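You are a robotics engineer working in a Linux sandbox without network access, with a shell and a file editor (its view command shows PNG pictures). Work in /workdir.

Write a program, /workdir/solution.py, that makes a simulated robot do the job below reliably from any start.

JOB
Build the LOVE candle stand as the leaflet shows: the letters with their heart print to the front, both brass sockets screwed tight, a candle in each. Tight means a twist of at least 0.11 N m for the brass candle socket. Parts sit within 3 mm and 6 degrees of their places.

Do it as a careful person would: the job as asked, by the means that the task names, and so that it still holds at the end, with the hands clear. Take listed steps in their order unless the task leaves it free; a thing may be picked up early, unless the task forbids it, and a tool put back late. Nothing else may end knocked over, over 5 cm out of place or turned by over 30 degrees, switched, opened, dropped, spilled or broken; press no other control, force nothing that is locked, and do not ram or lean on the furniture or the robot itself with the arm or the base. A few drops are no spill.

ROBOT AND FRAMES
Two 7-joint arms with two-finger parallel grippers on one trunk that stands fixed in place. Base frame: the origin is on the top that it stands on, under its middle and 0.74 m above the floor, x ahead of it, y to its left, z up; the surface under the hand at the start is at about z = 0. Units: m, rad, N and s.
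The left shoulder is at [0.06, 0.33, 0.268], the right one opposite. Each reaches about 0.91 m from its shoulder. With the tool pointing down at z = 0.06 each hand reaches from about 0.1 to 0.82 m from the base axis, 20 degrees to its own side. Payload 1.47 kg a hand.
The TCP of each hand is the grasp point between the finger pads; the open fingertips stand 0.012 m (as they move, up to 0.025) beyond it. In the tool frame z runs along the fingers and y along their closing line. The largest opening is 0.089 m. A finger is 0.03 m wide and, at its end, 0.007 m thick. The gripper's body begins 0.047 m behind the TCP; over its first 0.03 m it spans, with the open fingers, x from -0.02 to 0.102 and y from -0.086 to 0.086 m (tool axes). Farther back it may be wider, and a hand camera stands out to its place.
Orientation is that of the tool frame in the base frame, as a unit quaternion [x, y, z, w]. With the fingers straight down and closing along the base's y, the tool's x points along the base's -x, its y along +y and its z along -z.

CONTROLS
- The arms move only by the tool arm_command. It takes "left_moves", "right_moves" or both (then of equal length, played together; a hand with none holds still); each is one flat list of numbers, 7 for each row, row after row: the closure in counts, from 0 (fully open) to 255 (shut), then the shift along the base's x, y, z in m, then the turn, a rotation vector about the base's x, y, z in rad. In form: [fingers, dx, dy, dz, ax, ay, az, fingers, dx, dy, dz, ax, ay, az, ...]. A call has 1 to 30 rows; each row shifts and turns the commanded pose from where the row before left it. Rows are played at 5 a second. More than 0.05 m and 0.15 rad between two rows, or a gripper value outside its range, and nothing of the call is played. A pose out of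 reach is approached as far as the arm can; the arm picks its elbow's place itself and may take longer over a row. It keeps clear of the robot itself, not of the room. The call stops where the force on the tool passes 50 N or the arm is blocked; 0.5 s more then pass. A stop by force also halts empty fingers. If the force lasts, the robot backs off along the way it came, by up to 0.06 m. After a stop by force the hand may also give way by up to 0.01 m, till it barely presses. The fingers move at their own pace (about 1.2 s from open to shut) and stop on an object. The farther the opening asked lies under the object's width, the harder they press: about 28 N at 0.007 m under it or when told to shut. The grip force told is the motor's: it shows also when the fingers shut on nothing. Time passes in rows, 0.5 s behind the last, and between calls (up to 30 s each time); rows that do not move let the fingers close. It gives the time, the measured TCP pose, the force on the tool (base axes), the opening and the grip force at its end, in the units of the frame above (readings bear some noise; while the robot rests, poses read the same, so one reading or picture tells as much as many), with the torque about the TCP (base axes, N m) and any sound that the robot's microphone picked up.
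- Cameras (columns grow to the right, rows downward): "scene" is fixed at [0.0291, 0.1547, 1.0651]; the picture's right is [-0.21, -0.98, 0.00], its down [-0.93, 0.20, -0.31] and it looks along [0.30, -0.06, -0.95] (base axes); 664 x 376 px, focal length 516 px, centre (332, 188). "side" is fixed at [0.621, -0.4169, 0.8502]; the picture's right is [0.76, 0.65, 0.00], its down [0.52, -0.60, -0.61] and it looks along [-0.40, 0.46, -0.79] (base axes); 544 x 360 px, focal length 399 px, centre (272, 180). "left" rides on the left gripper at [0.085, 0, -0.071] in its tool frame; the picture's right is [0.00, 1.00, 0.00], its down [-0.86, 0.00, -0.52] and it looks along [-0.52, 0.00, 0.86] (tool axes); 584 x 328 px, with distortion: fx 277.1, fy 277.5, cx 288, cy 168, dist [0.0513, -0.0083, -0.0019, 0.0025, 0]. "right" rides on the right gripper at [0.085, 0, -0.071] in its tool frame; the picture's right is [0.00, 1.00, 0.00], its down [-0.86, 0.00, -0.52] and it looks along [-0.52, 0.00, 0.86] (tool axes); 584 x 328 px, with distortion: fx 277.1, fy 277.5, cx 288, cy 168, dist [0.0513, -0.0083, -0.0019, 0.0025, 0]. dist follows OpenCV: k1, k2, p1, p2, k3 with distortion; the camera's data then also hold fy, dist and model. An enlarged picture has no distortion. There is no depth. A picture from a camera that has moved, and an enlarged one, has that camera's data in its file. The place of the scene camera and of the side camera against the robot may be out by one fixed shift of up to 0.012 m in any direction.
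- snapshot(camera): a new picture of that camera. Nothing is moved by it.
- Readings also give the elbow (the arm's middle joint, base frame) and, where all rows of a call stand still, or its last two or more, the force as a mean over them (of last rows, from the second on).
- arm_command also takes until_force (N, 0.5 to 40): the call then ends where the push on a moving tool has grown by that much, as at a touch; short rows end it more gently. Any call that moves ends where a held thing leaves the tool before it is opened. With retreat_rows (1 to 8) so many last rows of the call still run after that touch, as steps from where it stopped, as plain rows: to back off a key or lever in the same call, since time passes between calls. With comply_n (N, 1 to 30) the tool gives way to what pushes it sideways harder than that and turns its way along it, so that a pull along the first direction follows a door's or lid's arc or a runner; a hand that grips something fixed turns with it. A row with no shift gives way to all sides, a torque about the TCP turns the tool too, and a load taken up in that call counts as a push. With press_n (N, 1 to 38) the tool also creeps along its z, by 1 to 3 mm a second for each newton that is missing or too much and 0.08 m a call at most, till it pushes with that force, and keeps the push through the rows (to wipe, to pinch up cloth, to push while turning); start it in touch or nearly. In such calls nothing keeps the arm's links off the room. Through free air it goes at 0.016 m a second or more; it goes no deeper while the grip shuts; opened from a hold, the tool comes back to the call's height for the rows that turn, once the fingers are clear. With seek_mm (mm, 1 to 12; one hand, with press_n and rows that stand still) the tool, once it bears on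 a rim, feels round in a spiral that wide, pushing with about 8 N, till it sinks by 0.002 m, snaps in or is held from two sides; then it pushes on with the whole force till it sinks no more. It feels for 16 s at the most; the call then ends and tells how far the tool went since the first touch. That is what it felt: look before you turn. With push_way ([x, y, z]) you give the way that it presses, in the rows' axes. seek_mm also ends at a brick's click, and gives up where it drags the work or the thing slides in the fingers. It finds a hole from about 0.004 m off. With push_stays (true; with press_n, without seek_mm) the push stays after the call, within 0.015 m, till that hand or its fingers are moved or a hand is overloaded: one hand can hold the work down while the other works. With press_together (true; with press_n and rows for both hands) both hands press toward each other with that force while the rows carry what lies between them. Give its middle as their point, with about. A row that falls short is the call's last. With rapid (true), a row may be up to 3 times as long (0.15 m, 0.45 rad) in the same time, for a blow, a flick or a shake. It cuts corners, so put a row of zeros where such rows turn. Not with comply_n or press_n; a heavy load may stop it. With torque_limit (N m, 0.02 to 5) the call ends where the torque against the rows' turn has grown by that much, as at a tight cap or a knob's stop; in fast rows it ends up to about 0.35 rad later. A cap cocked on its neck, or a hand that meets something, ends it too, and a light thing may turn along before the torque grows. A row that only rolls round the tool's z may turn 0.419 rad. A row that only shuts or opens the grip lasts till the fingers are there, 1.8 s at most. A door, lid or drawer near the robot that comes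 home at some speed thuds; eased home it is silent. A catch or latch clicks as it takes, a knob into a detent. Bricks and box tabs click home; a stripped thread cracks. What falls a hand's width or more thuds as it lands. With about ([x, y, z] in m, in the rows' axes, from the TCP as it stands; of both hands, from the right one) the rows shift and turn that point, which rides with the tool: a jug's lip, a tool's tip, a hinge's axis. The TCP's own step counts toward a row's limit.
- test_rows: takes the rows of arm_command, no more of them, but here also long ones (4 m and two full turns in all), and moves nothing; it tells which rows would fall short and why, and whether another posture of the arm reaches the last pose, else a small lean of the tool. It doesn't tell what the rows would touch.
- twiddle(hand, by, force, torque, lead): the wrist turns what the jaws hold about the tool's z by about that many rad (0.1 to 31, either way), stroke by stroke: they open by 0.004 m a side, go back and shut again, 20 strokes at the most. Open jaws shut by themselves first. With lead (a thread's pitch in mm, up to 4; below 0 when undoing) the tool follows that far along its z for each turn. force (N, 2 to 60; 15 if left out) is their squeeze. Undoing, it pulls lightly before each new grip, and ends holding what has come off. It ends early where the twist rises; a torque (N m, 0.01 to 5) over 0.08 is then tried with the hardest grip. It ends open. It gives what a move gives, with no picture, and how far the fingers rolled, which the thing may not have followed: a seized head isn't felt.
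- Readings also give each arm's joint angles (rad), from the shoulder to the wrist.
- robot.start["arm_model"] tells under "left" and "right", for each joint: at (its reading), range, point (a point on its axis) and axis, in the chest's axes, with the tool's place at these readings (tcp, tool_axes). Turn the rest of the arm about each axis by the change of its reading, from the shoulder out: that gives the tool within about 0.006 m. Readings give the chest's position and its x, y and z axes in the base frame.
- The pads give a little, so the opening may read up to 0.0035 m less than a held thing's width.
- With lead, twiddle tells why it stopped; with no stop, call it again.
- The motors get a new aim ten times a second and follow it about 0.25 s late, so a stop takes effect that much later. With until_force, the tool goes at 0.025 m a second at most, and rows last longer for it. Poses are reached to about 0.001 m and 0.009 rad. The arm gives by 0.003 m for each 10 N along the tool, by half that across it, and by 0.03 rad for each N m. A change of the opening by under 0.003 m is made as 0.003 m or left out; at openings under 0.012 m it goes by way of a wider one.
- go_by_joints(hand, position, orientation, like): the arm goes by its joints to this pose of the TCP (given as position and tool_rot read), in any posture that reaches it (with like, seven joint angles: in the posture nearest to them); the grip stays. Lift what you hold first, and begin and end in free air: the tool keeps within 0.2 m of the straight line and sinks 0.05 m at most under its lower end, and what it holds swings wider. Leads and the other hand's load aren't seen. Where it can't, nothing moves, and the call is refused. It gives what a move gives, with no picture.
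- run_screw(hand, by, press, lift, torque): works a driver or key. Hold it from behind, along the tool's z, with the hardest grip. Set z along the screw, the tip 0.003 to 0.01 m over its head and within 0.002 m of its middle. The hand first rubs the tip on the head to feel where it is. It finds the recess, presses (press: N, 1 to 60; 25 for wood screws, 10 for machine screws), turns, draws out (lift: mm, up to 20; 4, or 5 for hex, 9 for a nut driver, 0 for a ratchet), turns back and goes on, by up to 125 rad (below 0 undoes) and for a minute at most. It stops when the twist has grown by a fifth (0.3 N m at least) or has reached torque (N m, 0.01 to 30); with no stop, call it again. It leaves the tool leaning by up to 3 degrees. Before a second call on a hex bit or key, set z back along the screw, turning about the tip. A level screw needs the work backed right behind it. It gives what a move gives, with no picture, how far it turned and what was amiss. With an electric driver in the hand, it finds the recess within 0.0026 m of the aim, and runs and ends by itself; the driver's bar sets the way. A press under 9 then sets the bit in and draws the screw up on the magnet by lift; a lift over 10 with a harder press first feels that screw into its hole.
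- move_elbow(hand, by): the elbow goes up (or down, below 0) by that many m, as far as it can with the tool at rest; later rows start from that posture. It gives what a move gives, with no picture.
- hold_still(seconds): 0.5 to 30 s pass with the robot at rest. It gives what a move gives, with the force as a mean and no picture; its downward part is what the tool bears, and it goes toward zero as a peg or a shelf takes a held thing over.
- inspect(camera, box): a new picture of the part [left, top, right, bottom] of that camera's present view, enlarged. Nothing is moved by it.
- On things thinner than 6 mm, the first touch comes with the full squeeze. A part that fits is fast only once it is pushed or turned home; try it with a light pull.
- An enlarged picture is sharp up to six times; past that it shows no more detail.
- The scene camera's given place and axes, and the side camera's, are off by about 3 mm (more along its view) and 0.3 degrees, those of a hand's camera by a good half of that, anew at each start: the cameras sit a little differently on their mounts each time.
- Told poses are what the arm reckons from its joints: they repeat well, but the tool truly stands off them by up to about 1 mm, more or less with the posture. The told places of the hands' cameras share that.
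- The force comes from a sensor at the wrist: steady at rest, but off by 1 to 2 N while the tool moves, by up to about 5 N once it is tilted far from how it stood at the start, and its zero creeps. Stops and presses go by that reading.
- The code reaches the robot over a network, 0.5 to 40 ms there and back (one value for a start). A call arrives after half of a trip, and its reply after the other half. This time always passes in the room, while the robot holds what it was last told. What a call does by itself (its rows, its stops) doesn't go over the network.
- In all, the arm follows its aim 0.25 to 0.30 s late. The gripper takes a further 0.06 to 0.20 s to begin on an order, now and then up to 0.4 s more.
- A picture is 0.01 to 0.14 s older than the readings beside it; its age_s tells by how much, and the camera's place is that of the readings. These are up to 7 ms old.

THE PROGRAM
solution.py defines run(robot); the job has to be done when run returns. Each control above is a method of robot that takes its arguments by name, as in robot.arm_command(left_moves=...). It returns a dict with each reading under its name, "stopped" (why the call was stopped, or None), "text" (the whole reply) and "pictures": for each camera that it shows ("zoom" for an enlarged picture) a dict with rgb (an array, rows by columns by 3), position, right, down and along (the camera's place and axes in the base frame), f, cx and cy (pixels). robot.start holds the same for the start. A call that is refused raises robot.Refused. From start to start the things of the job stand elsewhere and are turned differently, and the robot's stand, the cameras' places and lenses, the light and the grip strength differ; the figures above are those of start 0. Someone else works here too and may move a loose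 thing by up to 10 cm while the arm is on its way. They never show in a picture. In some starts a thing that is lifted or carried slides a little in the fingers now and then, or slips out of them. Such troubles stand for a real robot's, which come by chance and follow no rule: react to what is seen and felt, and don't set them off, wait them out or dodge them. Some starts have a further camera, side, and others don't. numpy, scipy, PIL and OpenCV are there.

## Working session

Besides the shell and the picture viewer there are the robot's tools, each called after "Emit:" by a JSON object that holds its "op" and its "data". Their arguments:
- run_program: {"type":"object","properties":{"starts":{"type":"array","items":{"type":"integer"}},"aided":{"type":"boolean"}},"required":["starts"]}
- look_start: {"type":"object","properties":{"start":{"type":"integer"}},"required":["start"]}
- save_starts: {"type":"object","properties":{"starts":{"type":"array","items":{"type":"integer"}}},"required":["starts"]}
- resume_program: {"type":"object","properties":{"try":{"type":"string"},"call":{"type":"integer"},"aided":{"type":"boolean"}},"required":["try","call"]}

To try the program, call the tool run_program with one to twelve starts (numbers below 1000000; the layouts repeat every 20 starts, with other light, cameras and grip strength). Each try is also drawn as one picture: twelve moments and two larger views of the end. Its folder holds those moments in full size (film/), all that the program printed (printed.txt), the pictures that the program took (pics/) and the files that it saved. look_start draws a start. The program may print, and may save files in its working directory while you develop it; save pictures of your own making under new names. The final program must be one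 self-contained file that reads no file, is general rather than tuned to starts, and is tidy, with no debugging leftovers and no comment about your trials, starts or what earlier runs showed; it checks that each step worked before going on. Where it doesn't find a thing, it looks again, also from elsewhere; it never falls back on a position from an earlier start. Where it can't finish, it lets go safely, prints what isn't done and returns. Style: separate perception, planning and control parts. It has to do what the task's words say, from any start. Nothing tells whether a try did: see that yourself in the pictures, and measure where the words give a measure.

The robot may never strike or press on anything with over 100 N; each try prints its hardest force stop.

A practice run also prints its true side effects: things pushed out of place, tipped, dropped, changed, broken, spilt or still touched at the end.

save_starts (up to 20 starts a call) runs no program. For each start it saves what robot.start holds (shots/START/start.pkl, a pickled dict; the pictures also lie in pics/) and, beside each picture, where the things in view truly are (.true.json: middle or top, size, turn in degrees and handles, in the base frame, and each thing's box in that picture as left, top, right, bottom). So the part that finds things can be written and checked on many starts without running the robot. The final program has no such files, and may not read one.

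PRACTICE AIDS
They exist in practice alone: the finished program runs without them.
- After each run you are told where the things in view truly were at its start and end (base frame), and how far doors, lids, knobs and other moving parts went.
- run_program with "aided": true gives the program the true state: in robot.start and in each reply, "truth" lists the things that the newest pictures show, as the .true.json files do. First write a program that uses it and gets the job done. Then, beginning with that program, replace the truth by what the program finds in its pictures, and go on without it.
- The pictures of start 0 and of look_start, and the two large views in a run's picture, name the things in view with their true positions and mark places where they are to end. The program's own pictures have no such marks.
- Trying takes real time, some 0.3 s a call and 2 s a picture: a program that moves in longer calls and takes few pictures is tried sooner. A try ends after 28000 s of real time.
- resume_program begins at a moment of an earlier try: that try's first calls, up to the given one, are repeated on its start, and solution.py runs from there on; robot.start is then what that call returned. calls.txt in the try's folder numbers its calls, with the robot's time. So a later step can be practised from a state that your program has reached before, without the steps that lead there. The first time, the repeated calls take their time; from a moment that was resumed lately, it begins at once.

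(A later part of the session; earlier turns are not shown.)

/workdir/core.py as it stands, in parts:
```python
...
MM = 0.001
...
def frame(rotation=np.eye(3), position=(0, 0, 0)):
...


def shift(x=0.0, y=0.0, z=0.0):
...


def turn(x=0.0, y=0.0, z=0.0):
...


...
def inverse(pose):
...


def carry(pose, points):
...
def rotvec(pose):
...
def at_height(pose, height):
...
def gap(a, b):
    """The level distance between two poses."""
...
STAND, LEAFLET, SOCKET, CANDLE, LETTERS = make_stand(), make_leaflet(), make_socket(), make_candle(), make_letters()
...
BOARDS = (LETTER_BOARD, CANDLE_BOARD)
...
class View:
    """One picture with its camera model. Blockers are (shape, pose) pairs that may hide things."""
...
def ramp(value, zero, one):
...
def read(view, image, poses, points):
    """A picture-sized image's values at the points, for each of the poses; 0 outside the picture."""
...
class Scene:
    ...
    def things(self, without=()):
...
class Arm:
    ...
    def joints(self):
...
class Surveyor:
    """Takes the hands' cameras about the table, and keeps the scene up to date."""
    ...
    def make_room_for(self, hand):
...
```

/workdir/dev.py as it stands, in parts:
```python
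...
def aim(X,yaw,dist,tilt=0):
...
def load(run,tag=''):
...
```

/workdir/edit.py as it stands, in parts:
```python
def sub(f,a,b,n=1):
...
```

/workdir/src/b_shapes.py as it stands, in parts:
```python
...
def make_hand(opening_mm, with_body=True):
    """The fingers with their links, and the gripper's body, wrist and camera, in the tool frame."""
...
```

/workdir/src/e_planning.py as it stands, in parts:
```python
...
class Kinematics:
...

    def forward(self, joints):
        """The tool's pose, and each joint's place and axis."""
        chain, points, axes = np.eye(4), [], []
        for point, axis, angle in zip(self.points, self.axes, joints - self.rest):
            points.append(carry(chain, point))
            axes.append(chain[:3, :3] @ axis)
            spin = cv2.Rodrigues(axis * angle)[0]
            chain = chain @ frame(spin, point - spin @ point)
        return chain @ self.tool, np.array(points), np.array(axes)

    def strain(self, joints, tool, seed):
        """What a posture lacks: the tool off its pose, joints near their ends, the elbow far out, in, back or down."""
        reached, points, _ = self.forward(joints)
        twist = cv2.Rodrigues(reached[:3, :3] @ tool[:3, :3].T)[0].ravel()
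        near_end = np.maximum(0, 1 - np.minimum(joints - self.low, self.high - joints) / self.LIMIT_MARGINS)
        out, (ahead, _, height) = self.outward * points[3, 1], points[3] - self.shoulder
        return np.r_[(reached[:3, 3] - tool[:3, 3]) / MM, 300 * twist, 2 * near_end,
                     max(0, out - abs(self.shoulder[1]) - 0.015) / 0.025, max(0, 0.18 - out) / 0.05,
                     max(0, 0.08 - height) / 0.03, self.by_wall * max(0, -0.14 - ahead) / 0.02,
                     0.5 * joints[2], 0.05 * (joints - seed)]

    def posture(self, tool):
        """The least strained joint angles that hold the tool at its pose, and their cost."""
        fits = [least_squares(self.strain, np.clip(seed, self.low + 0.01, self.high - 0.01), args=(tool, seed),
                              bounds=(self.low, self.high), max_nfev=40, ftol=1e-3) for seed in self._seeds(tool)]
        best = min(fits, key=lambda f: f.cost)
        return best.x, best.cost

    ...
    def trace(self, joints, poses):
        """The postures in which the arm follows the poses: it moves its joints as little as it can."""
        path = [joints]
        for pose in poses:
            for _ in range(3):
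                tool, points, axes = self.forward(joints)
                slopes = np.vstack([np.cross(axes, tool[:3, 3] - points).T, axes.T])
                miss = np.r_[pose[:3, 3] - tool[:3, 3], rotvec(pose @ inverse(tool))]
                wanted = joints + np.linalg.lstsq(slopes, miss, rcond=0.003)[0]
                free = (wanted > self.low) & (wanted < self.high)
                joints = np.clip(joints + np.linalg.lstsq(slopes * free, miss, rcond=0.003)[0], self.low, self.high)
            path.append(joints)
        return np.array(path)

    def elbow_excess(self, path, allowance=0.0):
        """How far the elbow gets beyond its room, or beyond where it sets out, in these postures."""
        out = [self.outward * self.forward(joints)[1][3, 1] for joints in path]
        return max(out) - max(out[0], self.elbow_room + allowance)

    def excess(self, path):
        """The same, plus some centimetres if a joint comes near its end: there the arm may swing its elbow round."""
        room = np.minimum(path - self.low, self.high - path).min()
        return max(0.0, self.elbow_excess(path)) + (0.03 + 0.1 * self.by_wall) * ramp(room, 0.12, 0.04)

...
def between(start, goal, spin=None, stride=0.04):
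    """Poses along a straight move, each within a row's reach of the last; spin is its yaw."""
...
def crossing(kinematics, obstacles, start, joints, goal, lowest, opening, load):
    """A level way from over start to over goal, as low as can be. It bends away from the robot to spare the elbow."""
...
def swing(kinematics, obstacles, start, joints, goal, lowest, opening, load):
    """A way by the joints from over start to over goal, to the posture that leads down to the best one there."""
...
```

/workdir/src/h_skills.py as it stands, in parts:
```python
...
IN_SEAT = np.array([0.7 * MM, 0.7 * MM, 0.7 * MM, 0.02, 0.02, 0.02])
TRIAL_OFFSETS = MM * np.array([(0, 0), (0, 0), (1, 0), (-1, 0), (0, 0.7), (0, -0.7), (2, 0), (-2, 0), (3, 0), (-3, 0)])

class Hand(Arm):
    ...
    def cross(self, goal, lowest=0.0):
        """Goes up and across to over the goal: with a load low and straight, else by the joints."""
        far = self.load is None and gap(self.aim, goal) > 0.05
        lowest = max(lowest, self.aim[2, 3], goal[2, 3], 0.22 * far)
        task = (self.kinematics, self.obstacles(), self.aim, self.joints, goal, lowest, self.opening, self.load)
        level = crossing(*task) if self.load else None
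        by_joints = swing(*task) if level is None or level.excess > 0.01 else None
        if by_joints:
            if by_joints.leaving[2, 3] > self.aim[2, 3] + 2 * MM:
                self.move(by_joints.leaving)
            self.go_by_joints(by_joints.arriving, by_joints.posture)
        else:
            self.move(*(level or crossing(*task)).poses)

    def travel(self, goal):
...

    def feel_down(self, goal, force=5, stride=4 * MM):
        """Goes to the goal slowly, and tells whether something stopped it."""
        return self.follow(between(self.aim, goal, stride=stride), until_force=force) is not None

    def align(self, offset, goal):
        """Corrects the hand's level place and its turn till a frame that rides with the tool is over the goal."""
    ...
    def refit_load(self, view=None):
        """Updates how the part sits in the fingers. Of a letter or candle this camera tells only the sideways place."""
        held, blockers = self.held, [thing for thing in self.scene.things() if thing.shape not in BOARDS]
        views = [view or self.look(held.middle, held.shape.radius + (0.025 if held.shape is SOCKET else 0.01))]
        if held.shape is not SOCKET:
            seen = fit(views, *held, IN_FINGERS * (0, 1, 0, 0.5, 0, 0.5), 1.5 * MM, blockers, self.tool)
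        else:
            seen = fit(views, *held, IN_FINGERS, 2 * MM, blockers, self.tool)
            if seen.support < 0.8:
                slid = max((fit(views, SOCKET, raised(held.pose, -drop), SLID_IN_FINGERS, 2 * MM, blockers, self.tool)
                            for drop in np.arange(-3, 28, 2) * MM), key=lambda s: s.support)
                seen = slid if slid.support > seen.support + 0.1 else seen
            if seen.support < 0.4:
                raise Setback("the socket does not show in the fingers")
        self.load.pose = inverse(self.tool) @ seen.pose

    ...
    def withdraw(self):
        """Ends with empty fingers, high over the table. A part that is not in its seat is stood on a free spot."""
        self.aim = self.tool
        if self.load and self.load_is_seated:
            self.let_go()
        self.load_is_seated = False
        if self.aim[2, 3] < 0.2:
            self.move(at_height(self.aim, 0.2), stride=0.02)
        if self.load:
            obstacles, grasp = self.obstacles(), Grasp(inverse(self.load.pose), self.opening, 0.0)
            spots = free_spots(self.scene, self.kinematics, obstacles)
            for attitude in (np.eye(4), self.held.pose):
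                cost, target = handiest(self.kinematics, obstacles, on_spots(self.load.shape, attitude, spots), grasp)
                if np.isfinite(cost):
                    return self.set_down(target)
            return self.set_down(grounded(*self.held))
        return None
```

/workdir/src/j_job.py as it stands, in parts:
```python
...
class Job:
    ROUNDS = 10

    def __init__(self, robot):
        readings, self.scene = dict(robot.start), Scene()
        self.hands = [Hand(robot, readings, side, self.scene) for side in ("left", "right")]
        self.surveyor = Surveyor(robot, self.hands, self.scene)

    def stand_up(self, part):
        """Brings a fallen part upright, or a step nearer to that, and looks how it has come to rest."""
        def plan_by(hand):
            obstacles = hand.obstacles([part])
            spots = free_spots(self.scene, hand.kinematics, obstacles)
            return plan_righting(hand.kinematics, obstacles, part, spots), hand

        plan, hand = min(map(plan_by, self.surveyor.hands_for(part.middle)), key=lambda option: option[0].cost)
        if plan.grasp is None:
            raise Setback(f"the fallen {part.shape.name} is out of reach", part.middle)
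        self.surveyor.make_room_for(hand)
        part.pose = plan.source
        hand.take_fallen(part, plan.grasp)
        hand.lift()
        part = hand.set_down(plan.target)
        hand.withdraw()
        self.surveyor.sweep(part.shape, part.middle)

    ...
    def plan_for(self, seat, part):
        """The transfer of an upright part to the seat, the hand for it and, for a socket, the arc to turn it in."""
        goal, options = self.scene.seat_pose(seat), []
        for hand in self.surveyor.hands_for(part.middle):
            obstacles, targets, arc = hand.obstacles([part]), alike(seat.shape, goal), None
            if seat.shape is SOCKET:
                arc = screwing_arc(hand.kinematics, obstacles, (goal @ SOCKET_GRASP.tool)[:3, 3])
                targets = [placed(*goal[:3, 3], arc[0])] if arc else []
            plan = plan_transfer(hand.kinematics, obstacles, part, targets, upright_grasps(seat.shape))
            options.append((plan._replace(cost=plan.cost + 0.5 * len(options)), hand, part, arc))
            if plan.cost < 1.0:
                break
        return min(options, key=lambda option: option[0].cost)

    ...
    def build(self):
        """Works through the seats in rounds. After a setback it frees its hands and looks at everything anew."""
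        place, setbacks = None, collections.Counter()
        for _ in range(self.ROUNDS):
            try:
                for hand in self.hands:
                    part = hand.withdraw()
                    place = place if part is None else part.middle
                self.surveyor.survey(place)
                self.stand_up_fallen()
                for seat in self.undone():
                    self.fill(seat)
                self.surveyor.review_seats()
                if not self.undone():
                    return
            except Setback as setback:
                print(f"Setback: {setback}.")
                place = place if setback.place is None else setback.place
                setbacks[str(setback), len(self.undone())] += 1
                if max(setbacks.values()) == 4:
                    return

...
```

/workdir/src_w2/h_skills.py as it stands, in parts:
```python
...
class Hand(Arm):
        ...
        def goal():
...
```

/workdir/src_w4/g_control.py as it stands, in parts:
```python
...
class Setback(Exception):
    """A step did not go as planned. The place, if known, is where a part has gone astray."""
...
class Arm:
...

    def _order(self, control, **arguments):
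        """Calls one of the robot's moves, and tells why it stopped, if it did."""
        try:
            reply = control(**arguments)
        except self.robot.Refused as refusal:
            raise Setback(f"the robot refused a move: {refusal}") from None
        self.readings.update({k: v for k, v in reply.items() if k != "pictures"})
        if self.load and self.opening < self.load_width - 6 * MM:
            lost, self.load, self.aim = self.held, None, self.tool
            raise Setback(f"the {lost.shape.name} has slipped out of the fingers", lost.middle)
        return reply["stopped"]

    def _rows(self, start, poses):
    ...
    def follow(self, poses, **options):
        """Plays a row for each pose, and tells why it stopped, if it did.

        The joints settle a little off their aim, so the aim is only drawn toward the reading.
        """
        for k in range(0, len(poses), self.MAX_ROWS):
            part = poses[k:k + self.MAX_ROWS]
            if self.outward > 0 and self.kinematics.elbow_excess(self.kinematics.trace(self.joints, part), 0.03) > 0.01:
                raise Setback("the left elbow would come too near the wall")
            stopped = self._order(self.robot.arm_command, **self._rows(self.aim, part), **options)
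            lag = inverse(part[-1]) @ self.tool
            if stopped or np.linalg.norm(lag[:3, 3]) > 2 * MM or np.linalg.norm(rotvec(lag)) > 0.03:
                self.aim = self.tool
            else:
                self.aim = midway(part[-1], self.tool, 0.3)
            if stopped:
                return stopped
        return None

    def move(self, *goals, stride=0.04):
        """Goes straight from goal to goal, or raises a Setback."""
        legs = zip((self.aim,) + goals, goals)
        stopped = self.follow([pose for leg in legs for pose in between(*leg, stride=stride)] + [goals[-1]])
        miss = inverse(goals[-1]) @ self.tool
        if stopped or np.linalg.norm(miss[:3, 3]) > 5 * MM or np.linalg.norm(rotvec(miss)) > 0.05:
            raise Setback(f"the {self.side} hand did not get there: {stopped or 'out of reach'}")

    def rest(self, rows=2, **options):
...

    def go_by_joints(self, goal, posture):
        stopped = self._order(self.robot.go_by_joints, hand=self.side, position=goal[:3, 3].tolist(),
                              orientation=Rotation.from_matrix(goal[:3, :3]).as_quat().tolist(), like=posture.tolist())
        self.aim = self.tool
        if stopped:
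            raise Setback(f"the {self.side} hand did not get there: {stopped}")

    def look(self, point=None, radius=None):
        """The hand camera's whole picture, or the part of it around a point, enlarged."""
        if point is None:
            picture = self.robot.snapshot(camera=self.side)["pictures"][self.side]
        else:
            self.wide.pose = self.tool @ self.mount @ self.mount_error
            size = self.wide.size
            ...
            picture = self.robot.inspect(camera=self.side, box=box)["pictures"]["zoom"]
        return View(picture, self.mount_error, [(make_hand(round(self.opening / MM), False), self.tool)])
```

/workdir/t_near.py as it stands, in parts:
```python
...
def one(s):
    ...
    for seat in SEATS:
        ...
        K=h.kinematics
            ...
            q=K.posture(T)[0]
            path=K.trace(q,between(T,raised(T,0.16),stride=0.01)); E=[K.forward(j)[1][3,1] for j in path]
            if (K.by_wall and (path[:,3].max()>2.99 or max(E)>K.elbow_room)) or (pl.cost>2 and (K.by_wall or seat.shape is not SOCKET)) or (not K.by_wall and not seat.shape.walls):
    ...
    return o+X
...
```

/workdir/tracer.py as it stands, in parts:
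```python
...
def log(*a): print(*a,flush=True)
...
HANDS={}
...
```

```bash
cd /workdir && python - <<'EOF'
from edit import sub
P='src/e_planning.py'
s=open(P).read()
a=s.index('    def forward(self, joints):'); b=s.index('    def posture(self, tool):')
s=s[:a]+'''    def forward(self, joints):
        """The tool's pose, the elbow's place, and how each joint shifts and turns the tool."""
        chain, points, axes = np.eye(4), [], []
        for point, axis, angle in zip(self.points, self.axes, joints - self.rest):
            points.append(carry(chain, point))
            axes.append(chain[:3, :3] @ axis)
            spin = cv2.Rodrigues(axis * angle)[0]
            chain = chain @ frame(spin, point - spin @ point)
        tool = chain @ self.tool
        return tool, points[3], np.hstack([np.cross(axes, tool[:3, 3] - points), axes]).T

    def strain(self, joints, tool, seed):
        """What a posture lacks: the tool off its pose, joints near their ends or in line, the elbow out of place."""
        reached, elbow, slopes = self.forward(joints)
        twist = cv2.Rodrigues(reached[:3, :3] @ tool[:3, :3].T)[0].ravel()
        near_end = 1 - np.minimum(joints - self.low, self.high - joints) / self.LIMIT_MARGINS
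        agility = np.linalg.svd(slopes * np.repeat([1.0, 0.3], 3)[:, None], compute_uv=False)[-1]
        ahead, out, height = (elbow - self.shoulder) * (1, self.outward, 1)
        faults = np.r_[2 * near_end, (0.07 - agility) / 0.025, (out - 0.015) / 0.025, (-0.15 - out) / 0.05,
                       (0.08 - height) / 0.03, self.by_wall * (-0.14 - ahead) / 0.02]
        return np.r_[(reached[:3, 3] - tool[:3, 3]) / MM, 300 * twist, np.maximum(0, faults),
                     0.5 * joints[2], 0.05 * (joints - seed)]

'''+s[b:]
open(P,'w').write(s)
sub(P,'''                tool, points, axes = self.forward(joints)
                slopes = np.vstack([np.cross(axes, tool[:3, 3] - points).T, axes.T])
''','''                tool, _, slopes = self.forward(joints)
''')
sub(P,"self.forward(joints)[1][3, 1]","self.forward(joints)[1][1]")
sub(P,"(0.03 + 0.1 * self.by_wall) * ramp(room, 0.12, 0.04)","(0.03 + 0.1 * self.by_wall) * ramp(room, 0.1, 0.02)")
J='src/j_job.py'
sub(J,'''            options.append((plan._replace(cost=plan.cost + 0.5 * len(options)), hand, part, arc))
''','''            reaching_over = len(options) * (0.5 + 3 * hand.kinematics.by_wall)
            options.append((plan._replace(cost=plan.cost + reaching_over), hand, part, arc))
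''')
H='src/h_skills.py'
sub(H,"(1, 0), (-1, 0), (0, 0.7), (0, -0.7), (2, 0), (-2, 0), (3, 0), (-3, 0)","(1, 0), (-1, 0), (2, 0), (-2, 0), (0, 0.7), (0, -0.7), (3, 0), (-3, 0)")
for f in ('t_near.py',): sub('./'+f,"[1][3,1]","[1][1]")
EOF
sh build.sh; time python t_near.py 1 2 3 4 8 9 10 13 14 18
```

```text
 1 room 0.46  r2.0/225 r4.3/225 l0.1 r1.9 l0.4 l1.1 r0.0 r0.0
    letter O  r from [0.24 0.28] lean 0.00 h-111 q[ 0.77  0.92  0.75  1.42 -0.67  1.07  0.44] j4max 1.42 ey -0.14..-0.13
    letter O  r to [0.33 0.  ] lean 0.00 h-78 q[ 0.88  0.14  0.01  2.39 -0.    0.61 -0.89] j4max 2.39 ey -0.32..-0.26
 2 room 0.40  r0.5/225 r0.9/225 l0.3 r0.7 l0.4 r2.3 r0.0 r0.0
    letter L  l to [0.21 0.05] lean 0.00 h128 q[ 1.07 -0.18 -0.01  2.78 -0.    0.55  0.16] j4max 2.78 ey 0.33..0.42
    letter O  r from [0.24 0.21] lean 0.00 h-83 q[ 0.71  0.64  0.61  1.81 -0.47  0.85 -0.15] j4max 1.81 ey -0.21..-0.17
    letter O  r to [ 0.25 -0.  ] lean 0.00 h-52 q[ 1.2   0.01 -0.16  2.56  0.    0.57 -1.2 ] j4max 2.56 ey -0.37..-0.28
    letter E  r from [0.23 0.31] lean 0.50 h-83 q[ 0.64  0.79  0.67  1.83 -0.65  0.27 -0.05] j4max 1.84 ey -0.21..-0.16
    letter E  r to [ 0.33 -0.09] lean 0.50 h-52 q[ 0.62  0.01 -0.12  2.57  0.72  0.8  -2.31] j4max 2.57 ey -0.36..-0.30
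 3 room 0.51  r0.6/165 r2.4/210 l0.1 r1.2 l0.3 r3.7 r0.0 r0.0
    letter O  r from [0.27 0.3 ] lean 0.50 h-70 q[ 0.59  0.81  0.67  1.77 -0.23  0.36 -0.7 ] j4max 1.77 ey -0.21..-0.17
    letter O  r to [0.27 0.06] lean 0.50 h-79 q[ 1.29  0.09 -0.24  2.52  1.21  0.37 -1.83] j4max 2.56 ey -0.37..-0.26
    letter E  r from [0.23 0.39] lean 0.50 h-70 q[ 0.76  1.1   0.77  1.32 -0.56  0.57 -0.44] j4max 1.32 ey -0.13..-0.11
    letter E  r to [ 0.29 -0.05] lean 0.50 h-79 q[ 0.8  -0.12 -0.04  2.75  1.1   0.47 -2.  ] j4max 2.77 ey -0.39..-0.32
 4 room 0.47  r0.6/195 r0.7/225 l0.1 r1.7 l0.3 l1.9 r0.0 r0.0
    letter O  r from [0.24 0.3 ] lean 0.50 h-100 q[ 0.71  0.73  0.57  1.85 -0.95  0.26  0.54] j4max 1.87 ey -0.22..-0.16
    letter O  r to [ 0.27 -0.03] lean 0.50 h106 q[ 1.44  0.21 -0.3   2.29 -0.3   1.06  2.63] j4max 2.29 ey -0.30..-0.22
    letter E  l from [0.26 0.4 ] lean 0.25 h80 q[-0.82 -0.48  0.41  3.    0.53  0.82 -2.63] j4max 3.00 ey 0.18..0.25
 8 room 0.48  r0.5/150 r1.2/210 l0.2 r2.2 l0.3 l1.7 r0.1 r0.2
    letter O  r from [0.24 0.31] lean 0.25 h-90 q[ 0.82  0.8   0.57  1.6  -0.52  0.64  0.01] j4max 1.60 ey -0.17..-0.13
    letter O  r to [0.26 0.07] lean 0.25 h-72 q[ 1.29  0.13 -0.22  2.45  0.51  0.44 -1.26] j4max 2.45 ey -0.34..-0.25
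    letter E  l from [0.24 0.41] lean 0.25 h90 q[-1.02 -0.59  0.53  3.04  0.65  0.89 -2.65] j4max 3.04 ey 0.14..0.21
 9 room 0.43  r0.8/225 r1.7/225 l0.0 r1.2 l0.3 r3.0 r0.0 r0.0
    letter O  r from [0.24 0.26] lean 0.50 h-90 q[ 0.75  0.6   0.48  2.05 -0.39  0.1  -0.1 ] j4max 2.06 ey -0.24..-0.17
    letter O  r to [0.27 0.04] lean 0.50 h-81 q[ 0.93  0.03  0.12  2.6   1.23  0.32 -1.84] j4max 2.63 ey -0.37..-0.28
    letter E  r from [0.24 0.36] lean 0.25 h-90 q[ 0.89  0.98  0.61  1.3  -0.59  0.79  0.02] j4max 1.30 ey -0.12..-0.10
    letter E  r to [ 0.28 -0.08] lean 0.25 h-81 q[ 0.93 -0.19 -0.13  2.82  0.47  0.4  -1.35] j4max 2.82 ey -0.41..-0.34
10 room 0.49  r0.8/225 r1.0/225 l0.1 l1.7 l0.4 l1.1 r0.0 r0.0
    letter O  l from [0.24 0.32] lean 0.50 h79 q[-0.67 -0.51  0.36  3.04  0.71  1.02 -2.65] j4max 3.04 ey 0.19..0.25
13 room 0.37  r0.5/225 r3.9/225 l0.0 l0.5 l0.7 r1.4 r0.0 r0.0
    letter L  l from [0.35 0.17] lean 0.00 h90 q[ 0.52 -0.1  -0.01  2.74 -0.    0.5  -1.06] j4max 2.74 ey 0.32..0.37
    letter E  r from [0.24 0.26] lean 0.50 h-90 q[ 0.74  0.6   0.48  2.05 -0.4   0.1  -0.09] j4max 2.06 ey -0.24..-0.17
    letter E  r to [ 0.36 -0.17] lean 0.50 h-76 q[ 0.67 -0.1  -0.41  2.69  0.78  0.69 -2.2 ] j4max 2.69 ey -0.39..-0.33
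14 room 0.37  r0.4/225 r0.9/180 l0.1 l0.4 l0.4 r1.3 r0.0 r0.0
    letter L  l from [0.35 0.16] lean 0.00 h92 q[ 0.7  -0.08 -0.16  2.72 -0.03  0.5  -0.97] j4max 2.72 ey 0.32..0.39
    letter V  l from [0.35 0.25] lean 0.00 h92 q[ 0.37 -0.21 -0.09  2.85 -0.04  0.5  -1.22] j4max 2.85 ey 0.34..0.38
    letter E  r from [0.24 0.24] lean 0.50 h-88 q[ 0.8   0.54  0.45  2.13 -0.06  0.07 -0.41] j4max 2.13 ey -0.25..-0.18
    letter E  r to [ 0.32 -0.19] lean 0.50 h-85 q[ 0.11 -0.28  0.13  2.88  0.93  0.69 -2.2 ] j4max 2.88 ey -0.33..-0.32
18 room 0.43  r0.6/225 r2.7/225 l0.1 l0.9 l0.4 l2.8 r0.0 r0.1
    letter E  l from [0.24 0.36] lean 0.50 h90 q[-0.82 -0.47  0.27  3.02  0.64  0.99 -2.65] j4max 3.02 ey 0.18..0.26
    letter E  l to [ 0.28 -0.07] lean 0.50 h85 q[ 1.72  0.17 -0.66  2.47  1.32  0.38 -1.79] j4max 2.53 ey 0.23..0.38
real	3m21.679s
user	6m35.219s
sys	0m0.139s
```

```bash
cd /workdir && python - <<'EOF'
from edit import sub
G='src/g_control.py'
sub(G,'''    def _order(self, control, **arguments):
        """Calls one of the robot's moves, and tells why it stopped, if it did."""
        try:
            reply = control(**arguments)
        except self.robot.Refused as refusal:
            raise Setback(f"the robot refused a move: {refusal}") from None
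''','''    def _order(self, control, **arguments):
        """Calls one of the robot's moves, and tells why it stopped, if it did."""
        reply = control(**arguments)
''')
sub(G,'''            if self.outward > 0 and self.kinematics.elbow_excess(self.kinematics.trace(self.joints, part), 0.03) > 0.01:
                raise Setback("the left elbow would come too near the wall")
''','''            if not self.kinematics.spares_wall(self.joints, part):
                raise Setback(f"the {self.side} elbow would come too near the wall")
''')
sub(G,'''    def move(self, *goals, stride=0.04):
        """Goes straight from goal to goal, or raises a Setback."""
        legs = zip((self.aim,) + goals, goals)
        stopped = self.follow([pose for leg in legs for pose in between(*leg, stride=stride)] + [goals[-1]])
        miss = inverse(goals[-1]) @ self.tool
        if stopped or np.linalg.norm(miss[:3, 3]) > 5 * MM or np.linalg.norm(rotvec(miss)) > 0.05:
            raise Setback(f"the {self.side} hand did not get there: {stopped or 'out of reach'}")
''','''    def _check_arrival(self, goal, stopped=None):
        miss = inverse(goal) @ self.tool
        if stopped or np.linalg.norm(miss[:3, 3]) > 5 * MM or np.linalg.norm(rotvec(miss)) > 0.05:
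            raise Setback(f"the {self.side} hand did not get there: {stopped or 'out of reach'}")

    def move(self, *goals, stride=0.04):
        """Goes straight from goal to goal, or raises a Setback."""
        legs = zip((self.aim,) + goals, goals)
        poses = [pose for leg in legs for pose in between(*leg, stride=stride)]
        self._check_arrival(goals[-1], self.follow(poses + [goals[-1]]))

    def feel_down(self, goal, force=5, stride=4 * MM):
        """Goes to the goal slowly, and tells whether something stopped it."""
        touched = self.follow(between(self.aim, goal, stride=stride), until_force=force) is not None
        if not touched:
            self._check_arrival(goal)
        return touched
''')
sub(G,'''    def go_by_joints(self, goal, posture):
        stopped = self._order(self.robot.go_by_joints, hand=self.side, position=goal[:3, 3].tolist(),
                              orientation=Rotation.from_matrix(goal[:3, :3]).as_quat().tolist(), like=posture.tolist())
        self.aim = self.tool
        if stopped:
            raise Setback(f"the {self.side} hand did not get there: {stopped}")
''','''    def go_by_joints(self, goal, posture):
        """Goes to the goal in this posture, and tells whether the robot has found a way."""
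        orientation = Rotation.from_matrix(goal[:3, :3]).as_quat()
        try:
            stopped = self._order(self.robot.go_by_joints, hand=self.side, position=goal[:3, 3].tolist(),
                                  orientation=orientation.tolist(), like=posture.tolist())
        except self.robot.Refused:
            return False
        self.aim = self.tool
        if stopped:
            raise Setback(f"the {self.side} hand did not get there: {stopped}")
        return True
''')
sub(G,'''        """The hand camera's whole picture, or the part of it around a point, enlarged."""
''','''        """The hand camera's whole picture, or the part of it around a point, enlarged.

        The camera's told place shifts a little against the tool's; a load keeps its place before the camera.
        """
''')
sub(G,'''        return View(picture, self.mount_error, [(make_hand(round(self.opening / MM), False), self.tool)])
''','''        view = View(picture, self.mount_error, [(make_hand(round(self.opening / MM), False), self.tool)])
        before, self.mount = self.mount, inverse(self.tool) @ view.told
        if self.load:
            self.load.pose = self.mount @ inverse(before) @ self.load.pose
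        return view
''')
P='src/e_planning.py'
sub(P,'''    def excess(self, path):
''','''    def spares_wall(self, joints, poses):
        """Whether the elbow stays off the wall, if there is one at its side, while the tool follows the poses."""
        return not self.by_wall or self.elbow_excess(self.trace(joints, poses), 0.03) < 0.01

    def excess(self, path):
''')
sub(P,'''        """The same, plus some centimetres if a joint comes near its end: there the arm may swing its elbow round."""
''','''        """The elbow's excess, and some more if a joint nears its end: there the arm may swing its elbow round."""
''')
H='src/h_skills.py'
sub(H,'''    def feel_down(self, goal, force=5, stride=4 * MM):
        """Goes to the goal slowly, and tells whether something stopped it."""
        return self.follow(between(self.aim, goal, stride=stride), until_force=force) is not None

''','')
sub(H,'''        far = self.load is None and gap(self.aim, goal) > 0.05
        lowest = max(lowest, self.aim[2, 3], goal[2, 3], 0.22 * far)
        task = (self.kinematics, self.obstacles(), self.aim, self.joints, goal, lowest, self.opening, self.load)
        level = crossing(*task) if self.load else None
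        by_joints = swing(*task) if level is None or level.excess > 0.01 else None
        if by_joints:
            if by_joints.leaving[2, 3] > self.aim[2, 3] + 2 * MM:
                self.move(by_joints.leaving)
            self.go_by_joints(by_joints.arriving, by_joints.posture)
        else:
            self.move(*(level or crossing(*task)).poses)
''','''        def plan(planner):
            height = max(lowest, self.aim[2, 3], goal[2, 3], 0.22 * far)
            return planner(self.kinematics, obstacles, self.aim, self.joints, goal, height, self.opening, self.load)

        obstacles, far = self.obstacles(), self.load is None and gap(self.aim, goal) > 0.05
        by_joints = plan(swing) if self.load is None or plan(crossing).excess > 0.01 else None
        if by_joints and by_joints.leaving[2, 3] > self.aim[2, 3] + 2 * MM:
            self.move(by_joints.leaving)
        if not (by_joints and self.go_by_joints(by_joints.arriving, by_joints.posture)):
            self.move(*plan(crossing).poses)
''')
sub(H,'''        held, blockers = self.held, [thing for thing in self.scene.things() if thing.shape not in BOARDS]
        views = [view or self.look(held.middle, held.shape.radius + (0.025 if held.shape is SOCKET else 0.01))]
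        if held.shape is not SOCKET:
''','''        shape = self.load.shape
        views = [view or self.look(self.held.middle, shape.radius + (0.025 if shape is SOCKET else 0.01))]
        held, blockers = self.held, [thing for thing in self.scene.things() if thing.shape not in BOARDS]
        if shape is not SOCKET:
''')
sub(H,'''        if self.aim[2, 3] < 0.2:
            self.move(at_height(self.aim, 0.2), stride=0.02)
''','''        if self.aim[2, 3] < 0.2:
            up = at_height(self.aim, 0.2)
            upright = self.kinematics.spares_wall(self.joints, between(self.aim, up))
            self.move(up if upright else shift(x=0.2 - self.aim[2, 3]) @ up, stride=0.02)
''')
J='src/j_job.py'
sub(J,'''    ROUNDS = 10
''','''    ROUNDS = 14
''')
sub(J,'''        self.surveyor = Surveyor(robot, self.hands, self.scene)
''','''        self.surveyor, self.refused = Surveyor(robot, self.hands, self.scene), robot.Refused
        self.attempts = collections.Counter()
''')
sub(J,'''            reaching_over = len(options) * (0.5 + 3 * hand.kinematics.by_wall)
            options.append((plan._replace(cost=plan.cost + reaching_over), hand, part, arc))
            if plan.cost < 1.0:
''','''            reaching_over = len(options) * (0.5 + 3 * hand.kinematics.by_wall)
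            plan = plan._replace(cost=plan.cost + reaching_over + self.attempts[seat, hand])
            options.append((plan, hand, part, arc))
            if plan.cost < 1.0:
''')
sub(J,'''        self.surveyor.make_room_for(hand)
        part.pose = at_height(''','''        self.attempts[seat, hand] += 1
        self.surveyor.make_room_for(hand)
        part.pose = at_height(''')
sub(J,'''            except Setback as setback:
                print(f"Setback: {setback}.")
                place = place if setback.place is None else setback.place
''','''            except (Setback, self.refused) as setback:
                print(f"Setback: {setback}.")
                place = place if getattr(setback, "place", None) is None else setback.place
''')
sub(J,'''            except Setback as setback:
                print(f"Setback: {setback}.")
        print(''','''            except (Setback, self.refused) as setback:
                print(f"Setback: {setback}.")
        print(''')
sub('./tracer.py','''        return reply
    HANDS''','''        if self.side+'_moves' in k and 'like' not in k:
            K=self.kinematics; q=np.array(reply[self.side+'_joint angles']); rows=np.reshape(k[self.side+'_moves'],(-1,7)); T=self.aim; P=[]
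            for r in rows: T=frame((turn(*r[4:])@T)[:3,:3],T[:3,3]+r[1:4]); P.append(T)
            if not reply['stopped']:
                p=K.trace(self.joints,P)[-1]; d=np.linalg.norm(K.forward(p)[1]-K.forward(q)[1])
                if d>0.05: log('!! elbow repicked',self.side,self.joints.round(2),'pred',p.round(2),'got',q.round(2),K.forward(p)[1].round(2),K.forward(q)[1].round(2))
        return reply
    HANDS''')
EOF
sh build.sh; cp shim.py solution.py; python -c "import tracer"
```

```text
(no output)
```

Emit:
{"op": "run_program", "data": {"starts": [122,127,133,134,123,129], "aided": true}}

```text
start 122: the program ran to its end; ended at 749 s after 514 calls; force stops 0; side effects: none; picture: runs/021_start122/film.png
truly, at the start (base frame, m): letter stand middle [0.266, -0.029, 0.017], turned -52.0 degrees; block letter l middle [0.353, 0.221, 0.045], turned -83.0 degrees; block letter o middle [0.244, 0.206, 0.045], turned -83.0 degrees; block letter v middle [0.34, 0.32, 0.045], turned -83.0 degrees; block letter e middle [0.231, 0.306, 0.045], turned -83.0 degrees; battery taper candle middle [0.38, -0.313, 0.063], turned -84.0 degrees; battery taper candle middle [0.389, -0.403, 0.063], turned -84.0 degrees; brass candle socket middle [0.285, -0.323, 0.032], turned -84.0 degrees; brass candle socket middle [0.294, -0.413, 0.032], turned -84.0 degrees; leaflet middle [0.574, -0.013, 0.133], turned -90.0 degrees; letter board middle [0.292, 0.264, 0.008], turned -83.0 degrees; candle board middle [0.335, -0.363, 0.008], turned -84.0 degrees
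truly, at the end (base frame, m): letter stand middle [0.263, -0.022, 0.017], turned -52.0 degrees; block letter l middle [0.216, 0.051, 0.057], turned -51.0 degrees; block letter o middle [0.252, 0.005, 0.057], turned -53.0 degrees; block letter v middle [0.288, -0.041, 0.057], turned -52.0 degrees; block letter e middle [0.324, -0.086, 0.057], turned -52.0 degrees; battery taper candle middle [0.356, -0.14, 0.099], turned 8.0 degrees; battery taper candle middle [0.171, 0.096, 0.099], turned 64.0 degrees; brass candle socket middle [0.356, -0.141, 0.044], turned 12.0 degrees; brass candle socket middle [0.171, 0.096, 0.044], turned 128.0 degrees; candle board middle [0.335, -0.363, 0.008], turned -84.0 degrees; letter board middle [0.292, 0.264, 0.008], turned -82.0 degrees
!! elbow repicked right [-0.98 -0.63  0.82  2.97  0.67  0.76 -0.24] pred [ 0.19  0.48  1.16  2.32 -0.69  0.79 -1.32] got [ 0.06  0.13  1.25  2.33 -0.17  0.78 -1
!! swing none -1.0 [ 0.42 -0.42  0.3 ] [-0.51 -0.37  0.22  2.2   0.08  1.31 -0.32] -> [0.24 0.21 0.05] [ 0.69  0.65  0.64  1.8  -0.5   0.85 -0.13]
!! swing none -1.0 [ 0.42 -0.42  0.3 ] [-0.52 -0.37  0.23  2.19  0.08  1.32 -0.32] -> [0.23 0.31 0.06] [ 0.64  0.79  0.66  1.83 -0.59  0.27 -0.13]
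!! swing none -1.0 [ 0.32 -0.09  0.14] [-1.24  0.93  1.75  2.54 -0.52  0.92 -1.26] -> [ 0.39 -0.4   0.09] [-0.25 -0.19  0.04  2.7   0.01  0.63 -0.14]
!! swing none -1.0 [0.17 0.1  0.2 ] [-1.08  0.08  2.41  2.19 -0.06  1.02 -1.13] -> [ 0.38 -0.31  0.09] [ 0.23 -0.25 -0.19  2.76 -0.08  0.64  0.01]
!! swing none -1.0 [ 0.36 -0.14  0.2 ] [-1.54  0.64  2.22  2.47 -0.55  1.15 -0.68] -> [ 0.33 -0.    0.24] [ 0.9  -0.16 -0.02  2.18 -0.    1.12  0.62]
Done.
 go_by_joints t749 r tool(421.0 -419.2 300.5 h-180) w88.5 ey-0.34 j4 2.19  True
Done.
max left elbow over room 0.000 t 749.2

start 127: the program ran to its end; ended at 688 s after 516 calls; force stops 0; side effects: none; picture: runs/021_start127/film.png
truly, at the start (base frame, m): letter stand middle [0.309, 0.068, 0.017], turned -51.0 degrees; block letter l middle [0.425, 0.388, 0.045], turned -68.0 degrees; block letter o middle [0.323, 0.347, 0.045], turned -68.0 degrees; block letter v middle [0.388, 0.481, 0.045], turned -68.0 degrees; block letter e middle [0.286, 0.44, 0.045], turned -68.0 degrees; battery taper candle middle [0.439, -0.17, 0.063], turned -98.0 degrees; battery taper candle middle [0.426, -0.259, 0.063], turned -98.0 degrees; brass candle socket middle [0.345, -0.156, 0.032], turned -98.0 degrees; brass candle socket middle [0.332, -0.245, 0.032], turned -98.0 degrees; candle board middle [0.383, -0.207, 0.008], turned -98.0 degrees; leaflet middle [0.606, 0.096, 0.133], turned -88.0 degrees; letter board middle [0.356, 0.414, 0.008], turned -68.0 degrees
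truly, at the end (base frame, m): letter stand middle [0.306, 0.068, 0.017], turned -51.0 degrees; block letter l middle [0.258, 0.14, 0.057], turned -51.0 degrees; block letter o middle [0.295, 0.095, 0.057], turned -51.0 degrees; block letter v middle [0.331, 0.05, 0.057], turned -51.0 degrees; block letter e middle [0.368, 0.005, 0.057], turned -51.0 degrees; battery taper candle middle [0.212, 0.184, 0.099], turned -138.0 degrees; battery taper candle middle [0.401, -0.049, 0.099], turned -17.0 degrees; brass candle socket middle [0.212, 0.184, 0.044], turned -178.0 degrees; brass candle socket middle [0.401, -0.049, 0.044], turned -55.0 degrees; letter board middle [0.355, 0.414, 0.008], turned -68.0 degrees; candle board middle [0.383, -0.207, 0.008], turned -98.0 degrees
Done.
 go_by_joints t688 l tool(420.0 467.3 300.2 h180) w88.4 ey0.30 j4 2.15  True
Done.
max left elbow over room 0.000 t 688.2

start 133: the program ran to its end; ended at 749 s after 530 calls; force stops 0; side effects: none; picture: runs/021_start133/film.png
truly, at the start (base frame, m): letter stand middle [0.332, -0.088, 0.017], turned -76.0 degrees; block letter l middle [0.35, 0.16, 0.045], turned -90.0 degrees; block letter o middle [0.24, 0.16, 0.045], turned -90.0 degrees; block letter v middle [0.35, 0.26, 0.045], turned -90.0 degrees; block letter e middle [0.24, 0.26, 0.045], turned -90.0 degrees; battery taper candle middle [0.345, -0.365, 0.063], turned -90.0 degrees; battery taper candle middle [0.345, -0.455, 0.063], turned -90.0 degrees; brass candle socket middle [0.253, -0.351, 0.032], turned 82.0 degrees; brass candle socket middle [0.269, -0.47, 0.032], turned 149.0 degrees; leaflet middle [0.558, -0.072, 0.133], turned -90.0 degrees; candle board middle [0.295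, -0.41, 0.008], turned -90.0 degrees; letter board middle [0.295, 0.21, 0.008], turned -90.0 degrees
truly, at the end (base frame, m): letter stand middle [0.331, -0.086, 0.017], turned -77.0 degrees; block letter l middle [0.319, 0.001, 0.057], turned -76.0 degrees; block letter o middle [0.332, -0.057, 0.057], turned -76.0 degrees; block letter v middle [0.345, -0.112, 0.057], turned -77.0 degrees; block letter e middle [0.358, -0.169, 0.057], turned -77.0 degrees; battery taper candle middle [0.365, -0.231, 0.099], turned -11.0 degrees; battery taper candle middle [0.296, 0.06, 0.099], turned 42.0 degrees; brass candle socket middle [0.365, -0.232, 0.044], turned -156.0 degrees; brass candle socket middle [0.296, 0.06, 0.044], turned 89.0 degrees; candle board middle [0.295, -0.41, 0.008], turned -90.0 degrees; letter board middle [0.294, 0.21, 0.008], turned -90.0 degrees
!! posture off left [ 1.18  0.07 -0.2   1.76  0.01  1.32 -1.61] [0.963, 0.072, 0.03, 1.751, -0.002, 1.325, -1.599]
!! elbow repicked right [-0.86 -1.26  0.52  2.8   0.49  1.56 -1.32] pred [-0.73 -1.13  0.85  3.09  0.84  1.16 -1.32] got [-0.43 -0.95  0.48  3.13  0.48  0.96 -1
!! elbow repicked right [-0.43 -0.95  0.48  3.13  0.48  0.96 -1.05] pred [-0.58 -0.79  0.81  3.16  0.82  0.78 -1.23] got [ 0.74 -1.28 -1.29  3.09 -1.28  1.3   0
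!! swing with load -1.0 [ 0.25 -0.35  0.07] [ 0.71 -1.35 -1.14  3.08 -1.14  1.37  0.02] -> [ 0.36 -0.23  0.06] [ 0.47 -0.15 -0.17  2.78 -0.04  0.51 -2.33]
!! swing none -1.0 [ 0.42 -0.49  0.3 ] [-0.38 -0.29 -0.03  2.13 -0.01  1.3  -0.4 ] -> [0.24 0.26 0.06] [ 0.73  0.6   0.5   2.06 -0.33  0.11 -0.19]
Done.
 go_by_joints t749 r tool(419.7 -485.9 300.2 h-180) w88.5 ey-0.30 j4 2.14  True
Done.
max left elbow over room 0.007 t 748.8

start 134: the program ran to its end; ended at 742 s after 516 calls; force stops 0; side effects: none; picture: runs/021_start134/film.png
truly, at the start (base frame, m): letter stand middle [0.305, -0.109, 0.017], turned -85.0 degrees; block letter l middle [0.349, 0.148, 0.045], turned -88.0 degrees; block letter o middle [0.239, 0.144, 0.045], turned -88.0 degrees; block letter v middle [0.346, 0.247, 0.045], turned -88.0 degrees; block letter e middle [0.236, 0.244, 0.045], turned -88.0 degrees; battery taper candle middle [0.395, -0.365, 0.063], turned -92.0 degrees; battery taper candle middle [0.391, -0.455, 0.063], turned -92.0 degrees; brass candle socket middle [0.3, -0.362, 0.032], turned -92.0 degrees; brass candle socket middle [0.296, -0.452, 0.032], turned -92.0 degrees; leaflet middle [0.576, -0.138, 0.133], turned -89.0 degrees; candle board middle [0.343, -0.408, 0.008], turned -92.0 degrees; letter board middle [0.292, 0.196, 0.008], turned -88.0 degrees
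truly, at the end (base frame, m): letter stand middle [0.306, -0.108, 0.017], turned -85.0 degrees; block letter l middle [0.306, -0.021, 0.057], turned -85.0 degrees; block letter o middle [0.311, -0.079, 0.057], turned -85.0 degrees; block letter v middle [0.317, -0.136, 0.057], turned -84.0 degrees; block letter e middle [0.322, -0.194, 0.057], turned -85.0 degrees; battery taper candle middle [0.292, 0.041, 0.099], turned -22.0 degrees; battery taper candle middle [0.321, -0.257, 0.099], turned 3.0 degrees; brass candle socket middle [0.32, -0.257, 0.044], turned -109.0 degrees; brass candle socket middle [0.292, 0.041, 0.044], turned 121.0 degrees; candle board middle [0.343, -0.408, 0.008], turned -92.0 degrees; letter board middle [0.292, 0.196, 0.008], turned -88.0 degrees; leaflet middle [0.576, -0.138, 0.133], turned -89.0 degrees
!! elbow repicked right [-0.92 -0.84  0.94  2.94  0.82  0.97  2.5 ] pred [-0.98 -0.65  1.1   2.97  0.93  0.74  2.46] got [-0.74 -0.49  0.81  3.    0.65  0.6   2
!! swing with load -1.0 [ 0.3  -0.36  0.07] [-0.72 -0.62  0.75  2.99  0.62  0.75  2.65] -> [ 0.32 -0.26  0.06] [ 0.05 -0.34  0.26  2.94  0.18  0.54 -2.49]
!! swing none -1.0 [ 0.42 -0.5   0.3 ] [-0.69 -0.28  0.22  2.12  0.06  1.3  -0.49] -> [0.24 0.24 0.06] [ 0.79  0.54  0.45  2.13 -0.07  0.07 -0.41]
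!! swing with load -1.0 [0.24 0.24 0.09] [-1.13 -0.6   2.35  2.01  1.32  0.51 -1.33] -> [ 0.32 -0.19  0.07] [ 0.2  -0.27  0.04  2.88  0.89  0.67 -2.18]
Done.
 go_by_joints t742 r tool(419.6 -500.6 300.2 h-180) w88.6 ey-0.30 j4 2.12  True
Done.
max left elbow over room 0.000 t 742.1

start 123: the program ran to its end; ended at 981 s after 694 calls; force stops 0; side effects: none; picture: runs/021_start123/film.png
truly, at the start (base frame, m): letter stand middle [0.269, 0.029, 0.017], turned -79.0 degrees; block letter l middle [0.372, 0.336, 0.045], turned -70.0 degrees; block letter o middle [0.269, 0.298, 0.045], turned -70.0 degrees; block letter v middle [0.338, 0.43, 0.045], turned -70.0 degrees; block letter e middle [0.235, 0.393, 0.045], turned -70.0 degrees; battery taper candle middle [0.355, -0.209, 0.063], turned -90.0 degrees; battery taper candle middle [0.354, -0.299, 0.063], turned -90.0 degrees; brass candle socket middle [0.26, -0.208, 0.032], turned -90.0 degrees; brass candle socket middle [0.259, -0.298, 0.032], turned -90.0 degrees; leaflet middle [0.551, -0.008, 0.133], turned -88.0 degrees; letter board middle [0.303, 0.364, 0.008], turned -70.0 degrees; candle board middle [0.304, -0.254, 0.008], turned -90.0 degrees
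truly, at the end (base frame, m): letter stand middle [0.268, 0.027, 0.017], turned -80.0 degrees; block letter l middle [0.26, 0.114, 0.057], turned -80.0 degrees; block letter o middle [0.271, 0.057, 0.057], turned -80.0 degrees; block letter v middle [0.281, 0.001, 0.057], turned -80.0 degrees; block letter e middle [0.292, -0.056, 0.057], turned -79.0 degrees; battery taper candle middle [0.295, -0.12, 0.099], turned -37.0 degrees; battery taper candle middle [0.24, 0.175, 0.099], turned 6.0 degrees; brass candle socket middle [0.241, 0.175, 0.044], turned 177.0 degrees; brass candle socket middle [0.295, -0.12, 0.044], turned 137.0 degrees; letter board middle [0.303, 0.364, 0.008], turned -70.0 degrees; candle board middle [0.304, -0.254, 0.008], turned -90.0 degrees; leaflet middle [0.551, -0.008, 0.133], turned -88.0 degrees
!! elbow repicked right [-0.51 -1.16  0.58  2.47  0.53  1.74  2.65] pred [-0.4  -1.14  1.11  2.95  1.04  1.24  2.6 ] got [-0.18 -0.88  0.89  2.98  0.8   0.98  2
!! elbow repicked right [-0.18 -0.88  0.89  2.98  0.8   0.98  2.78] pred [-0.23 -0.67  1.05  3.01  0.92  0.74  2.75] got [ 0.04 -0.52  0.7   3.05  0.62  0.59  2
!! elbow repicked right [-0.61 -1.24  0.54  2.78  0.51  1.55  0.28] pred [-0.49 -1.1   0.87  3.07  0.85  1.14  0.27] got [-0.22 -0.91  0.54  3.1   0.52  0.94  0
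!! elbow repicked right [-0.22 -0.91  0.53  3.11  0.52  0.94  0.52] pred [-0.2  -0.68  0.6   3.16  0.61  0.67  0.5 ] got [ 1.   -1.16 -1.26  3.08 -1.23  1.19  1
!! swing with load -1.0 [ 0.26 -0.3   0.07] [ 0.98 -1.24 -1.11  3.06 -1.09  1.28  1.62] -> [ 0.3  -0.12  0.06] [ 0.88 -0.17 -0.16  2.79 -0.06  0.51 -2.31]
!! swing none -1.0 [ 0.42 -0.37  0.3 ] [-0.08 -0.4  -0.03  2.22 -0.01  1.31 -0.11] -> [0.27 0.3  0.06] [ 0.58  0.81  0.69  1.78 -0.3   0.35 -0.63]
!! SETBACK in put_in the letter O does not go in
!! posture off right [ 1.2   0.01 -0.22  1.99  0.    1.14  0.39] [0.887, 0.012, 0.094, 1.991, -0.003, 1.134, 0.398]
!! elbow repicked left [-1.16 -0.67  0.38  3.04  0.73  1.16 -2.57] pred [-0.72 -1.59  1.11  2.47  1.73  1.79 -1.36] got [-0.54 -1.2   1.17  2.47  1.54  1.4  -1.
!! swing none -1.0 [0.24 0.17 0.2 ] [ 0.73  0.29  0.56  1.81 -0.17  1.1  -0.4 ] -> [ 0.35 -0.21  0.09] [ 0.38 -0.26  0.01  2.76  0.    0.63  0.1 ]
!! posture off right [ 1.2   0.02 -0.23  1.99  0.    1.14  0.39] [0.908, 0.019, 0.07, 1.984, 0.0, 1.138, 0.389]
Done.
 go_by_joints t981 r tool(419.5 -372.4 299.8 h180) w88.3 ey-0.33 j4 2.22  True
Done.
max left elbow over room 0.000 t 981.0

start 129: the program ran to its end; ended at 608 s after 417 calls; force stops 0; side effects: none; picture: runs/021_start129/film.png
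truly, at the start (base frame, m): letter stand middle [0.262, 0.009, 0.017], turned -81.0 degrees; block letter l middle [0.35, 0.26, 0.045], turned -90.0 degrees; block letter o middle [0.24, 0.26, 0.045], turned -90.0 degrees; block letter v middle [0.35, 0.36, 0.045], turned -90.0 degrees; block letter e middle [0.24, 0.36, 0.045], turned -90.0 degrees; battery taper candle middle [0.38, -0.287, 0.063], turned -100.0 degrees; battery taper candle middle [0.365, -0.376, 0.063], turned -100.0 degrees; brass candle socket middle [0.286, -0.271, 0.032], turned -100.0 degrees; brass candle socket middle [0.271, -0.36, 0.032], turned -100.0 degrees; leaflet middle [0.567, -0.037, 0.133], turned -91.0 degrees; candle board middle [0.323, -0.323, 0.008], turned -100.0 degrees; letter board middle [0.295, 0.31, 0.008], turned -90.0 degrees
truly, at the end (base frame, m): letter stand middle [0.262, 0.009, 0.017], turned -82.0 degrees; block letter l middle [0.35, 0.26, 0.045], turned -90.0 degrees; block letter o middle [0.24, 0.26, 0.045], turned -90.0 degrees; block letter v middle [0.35, 0.36, 0.045], turned -90.0 degrees; block letter e middle [0.24, 0.36, 0.045], turned -90.0 degrees; battery taper candle middle [0.38, -0.287, 0.063], turned -100.0 degrees; battery taper candle middle [0.365, -0.375, 0.063], turned -99.0 degrees; brass candle socket middle [0.24, 0.157, 0.044], turned 46.0 degrees; brass candle socket middle [0.333, -0.333, 0.032], turned -100.0 degrees; candle board middle [0.323, -0.323, 0.008], turned -100.0 degrees; letter board middle [0.295, 0.31, 0.008], turned -90.0 degrees; leaflet middle [0.567, -0.037, 0.133], turned -91.0 degrees
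!! SETBACK in lift the socket has slipped out of the fingers
!! SETBACK in take the socket is not where it was
!! SETBACK in take the fingers met something beside the socket
!! SETBACK in take the fingers met something beside the socket
!! SETBACK in take the fingers met something beside the socket
!! SETBACK in take the fingers met something beside the socket
Not done: socket by the E, letter L, letter O, letter V, letter E, candle by the L, candle by the E
 go_by_joints t608 r tool(420.5 -390.8 300.1 h180) w49.6 ey-0.34 j4 2.21  True
Not done: socket by the E, letter L, letter O, letter V, letter E, candle by the L, candle by the E
max left elbow over room 0.000 t 608.4
```

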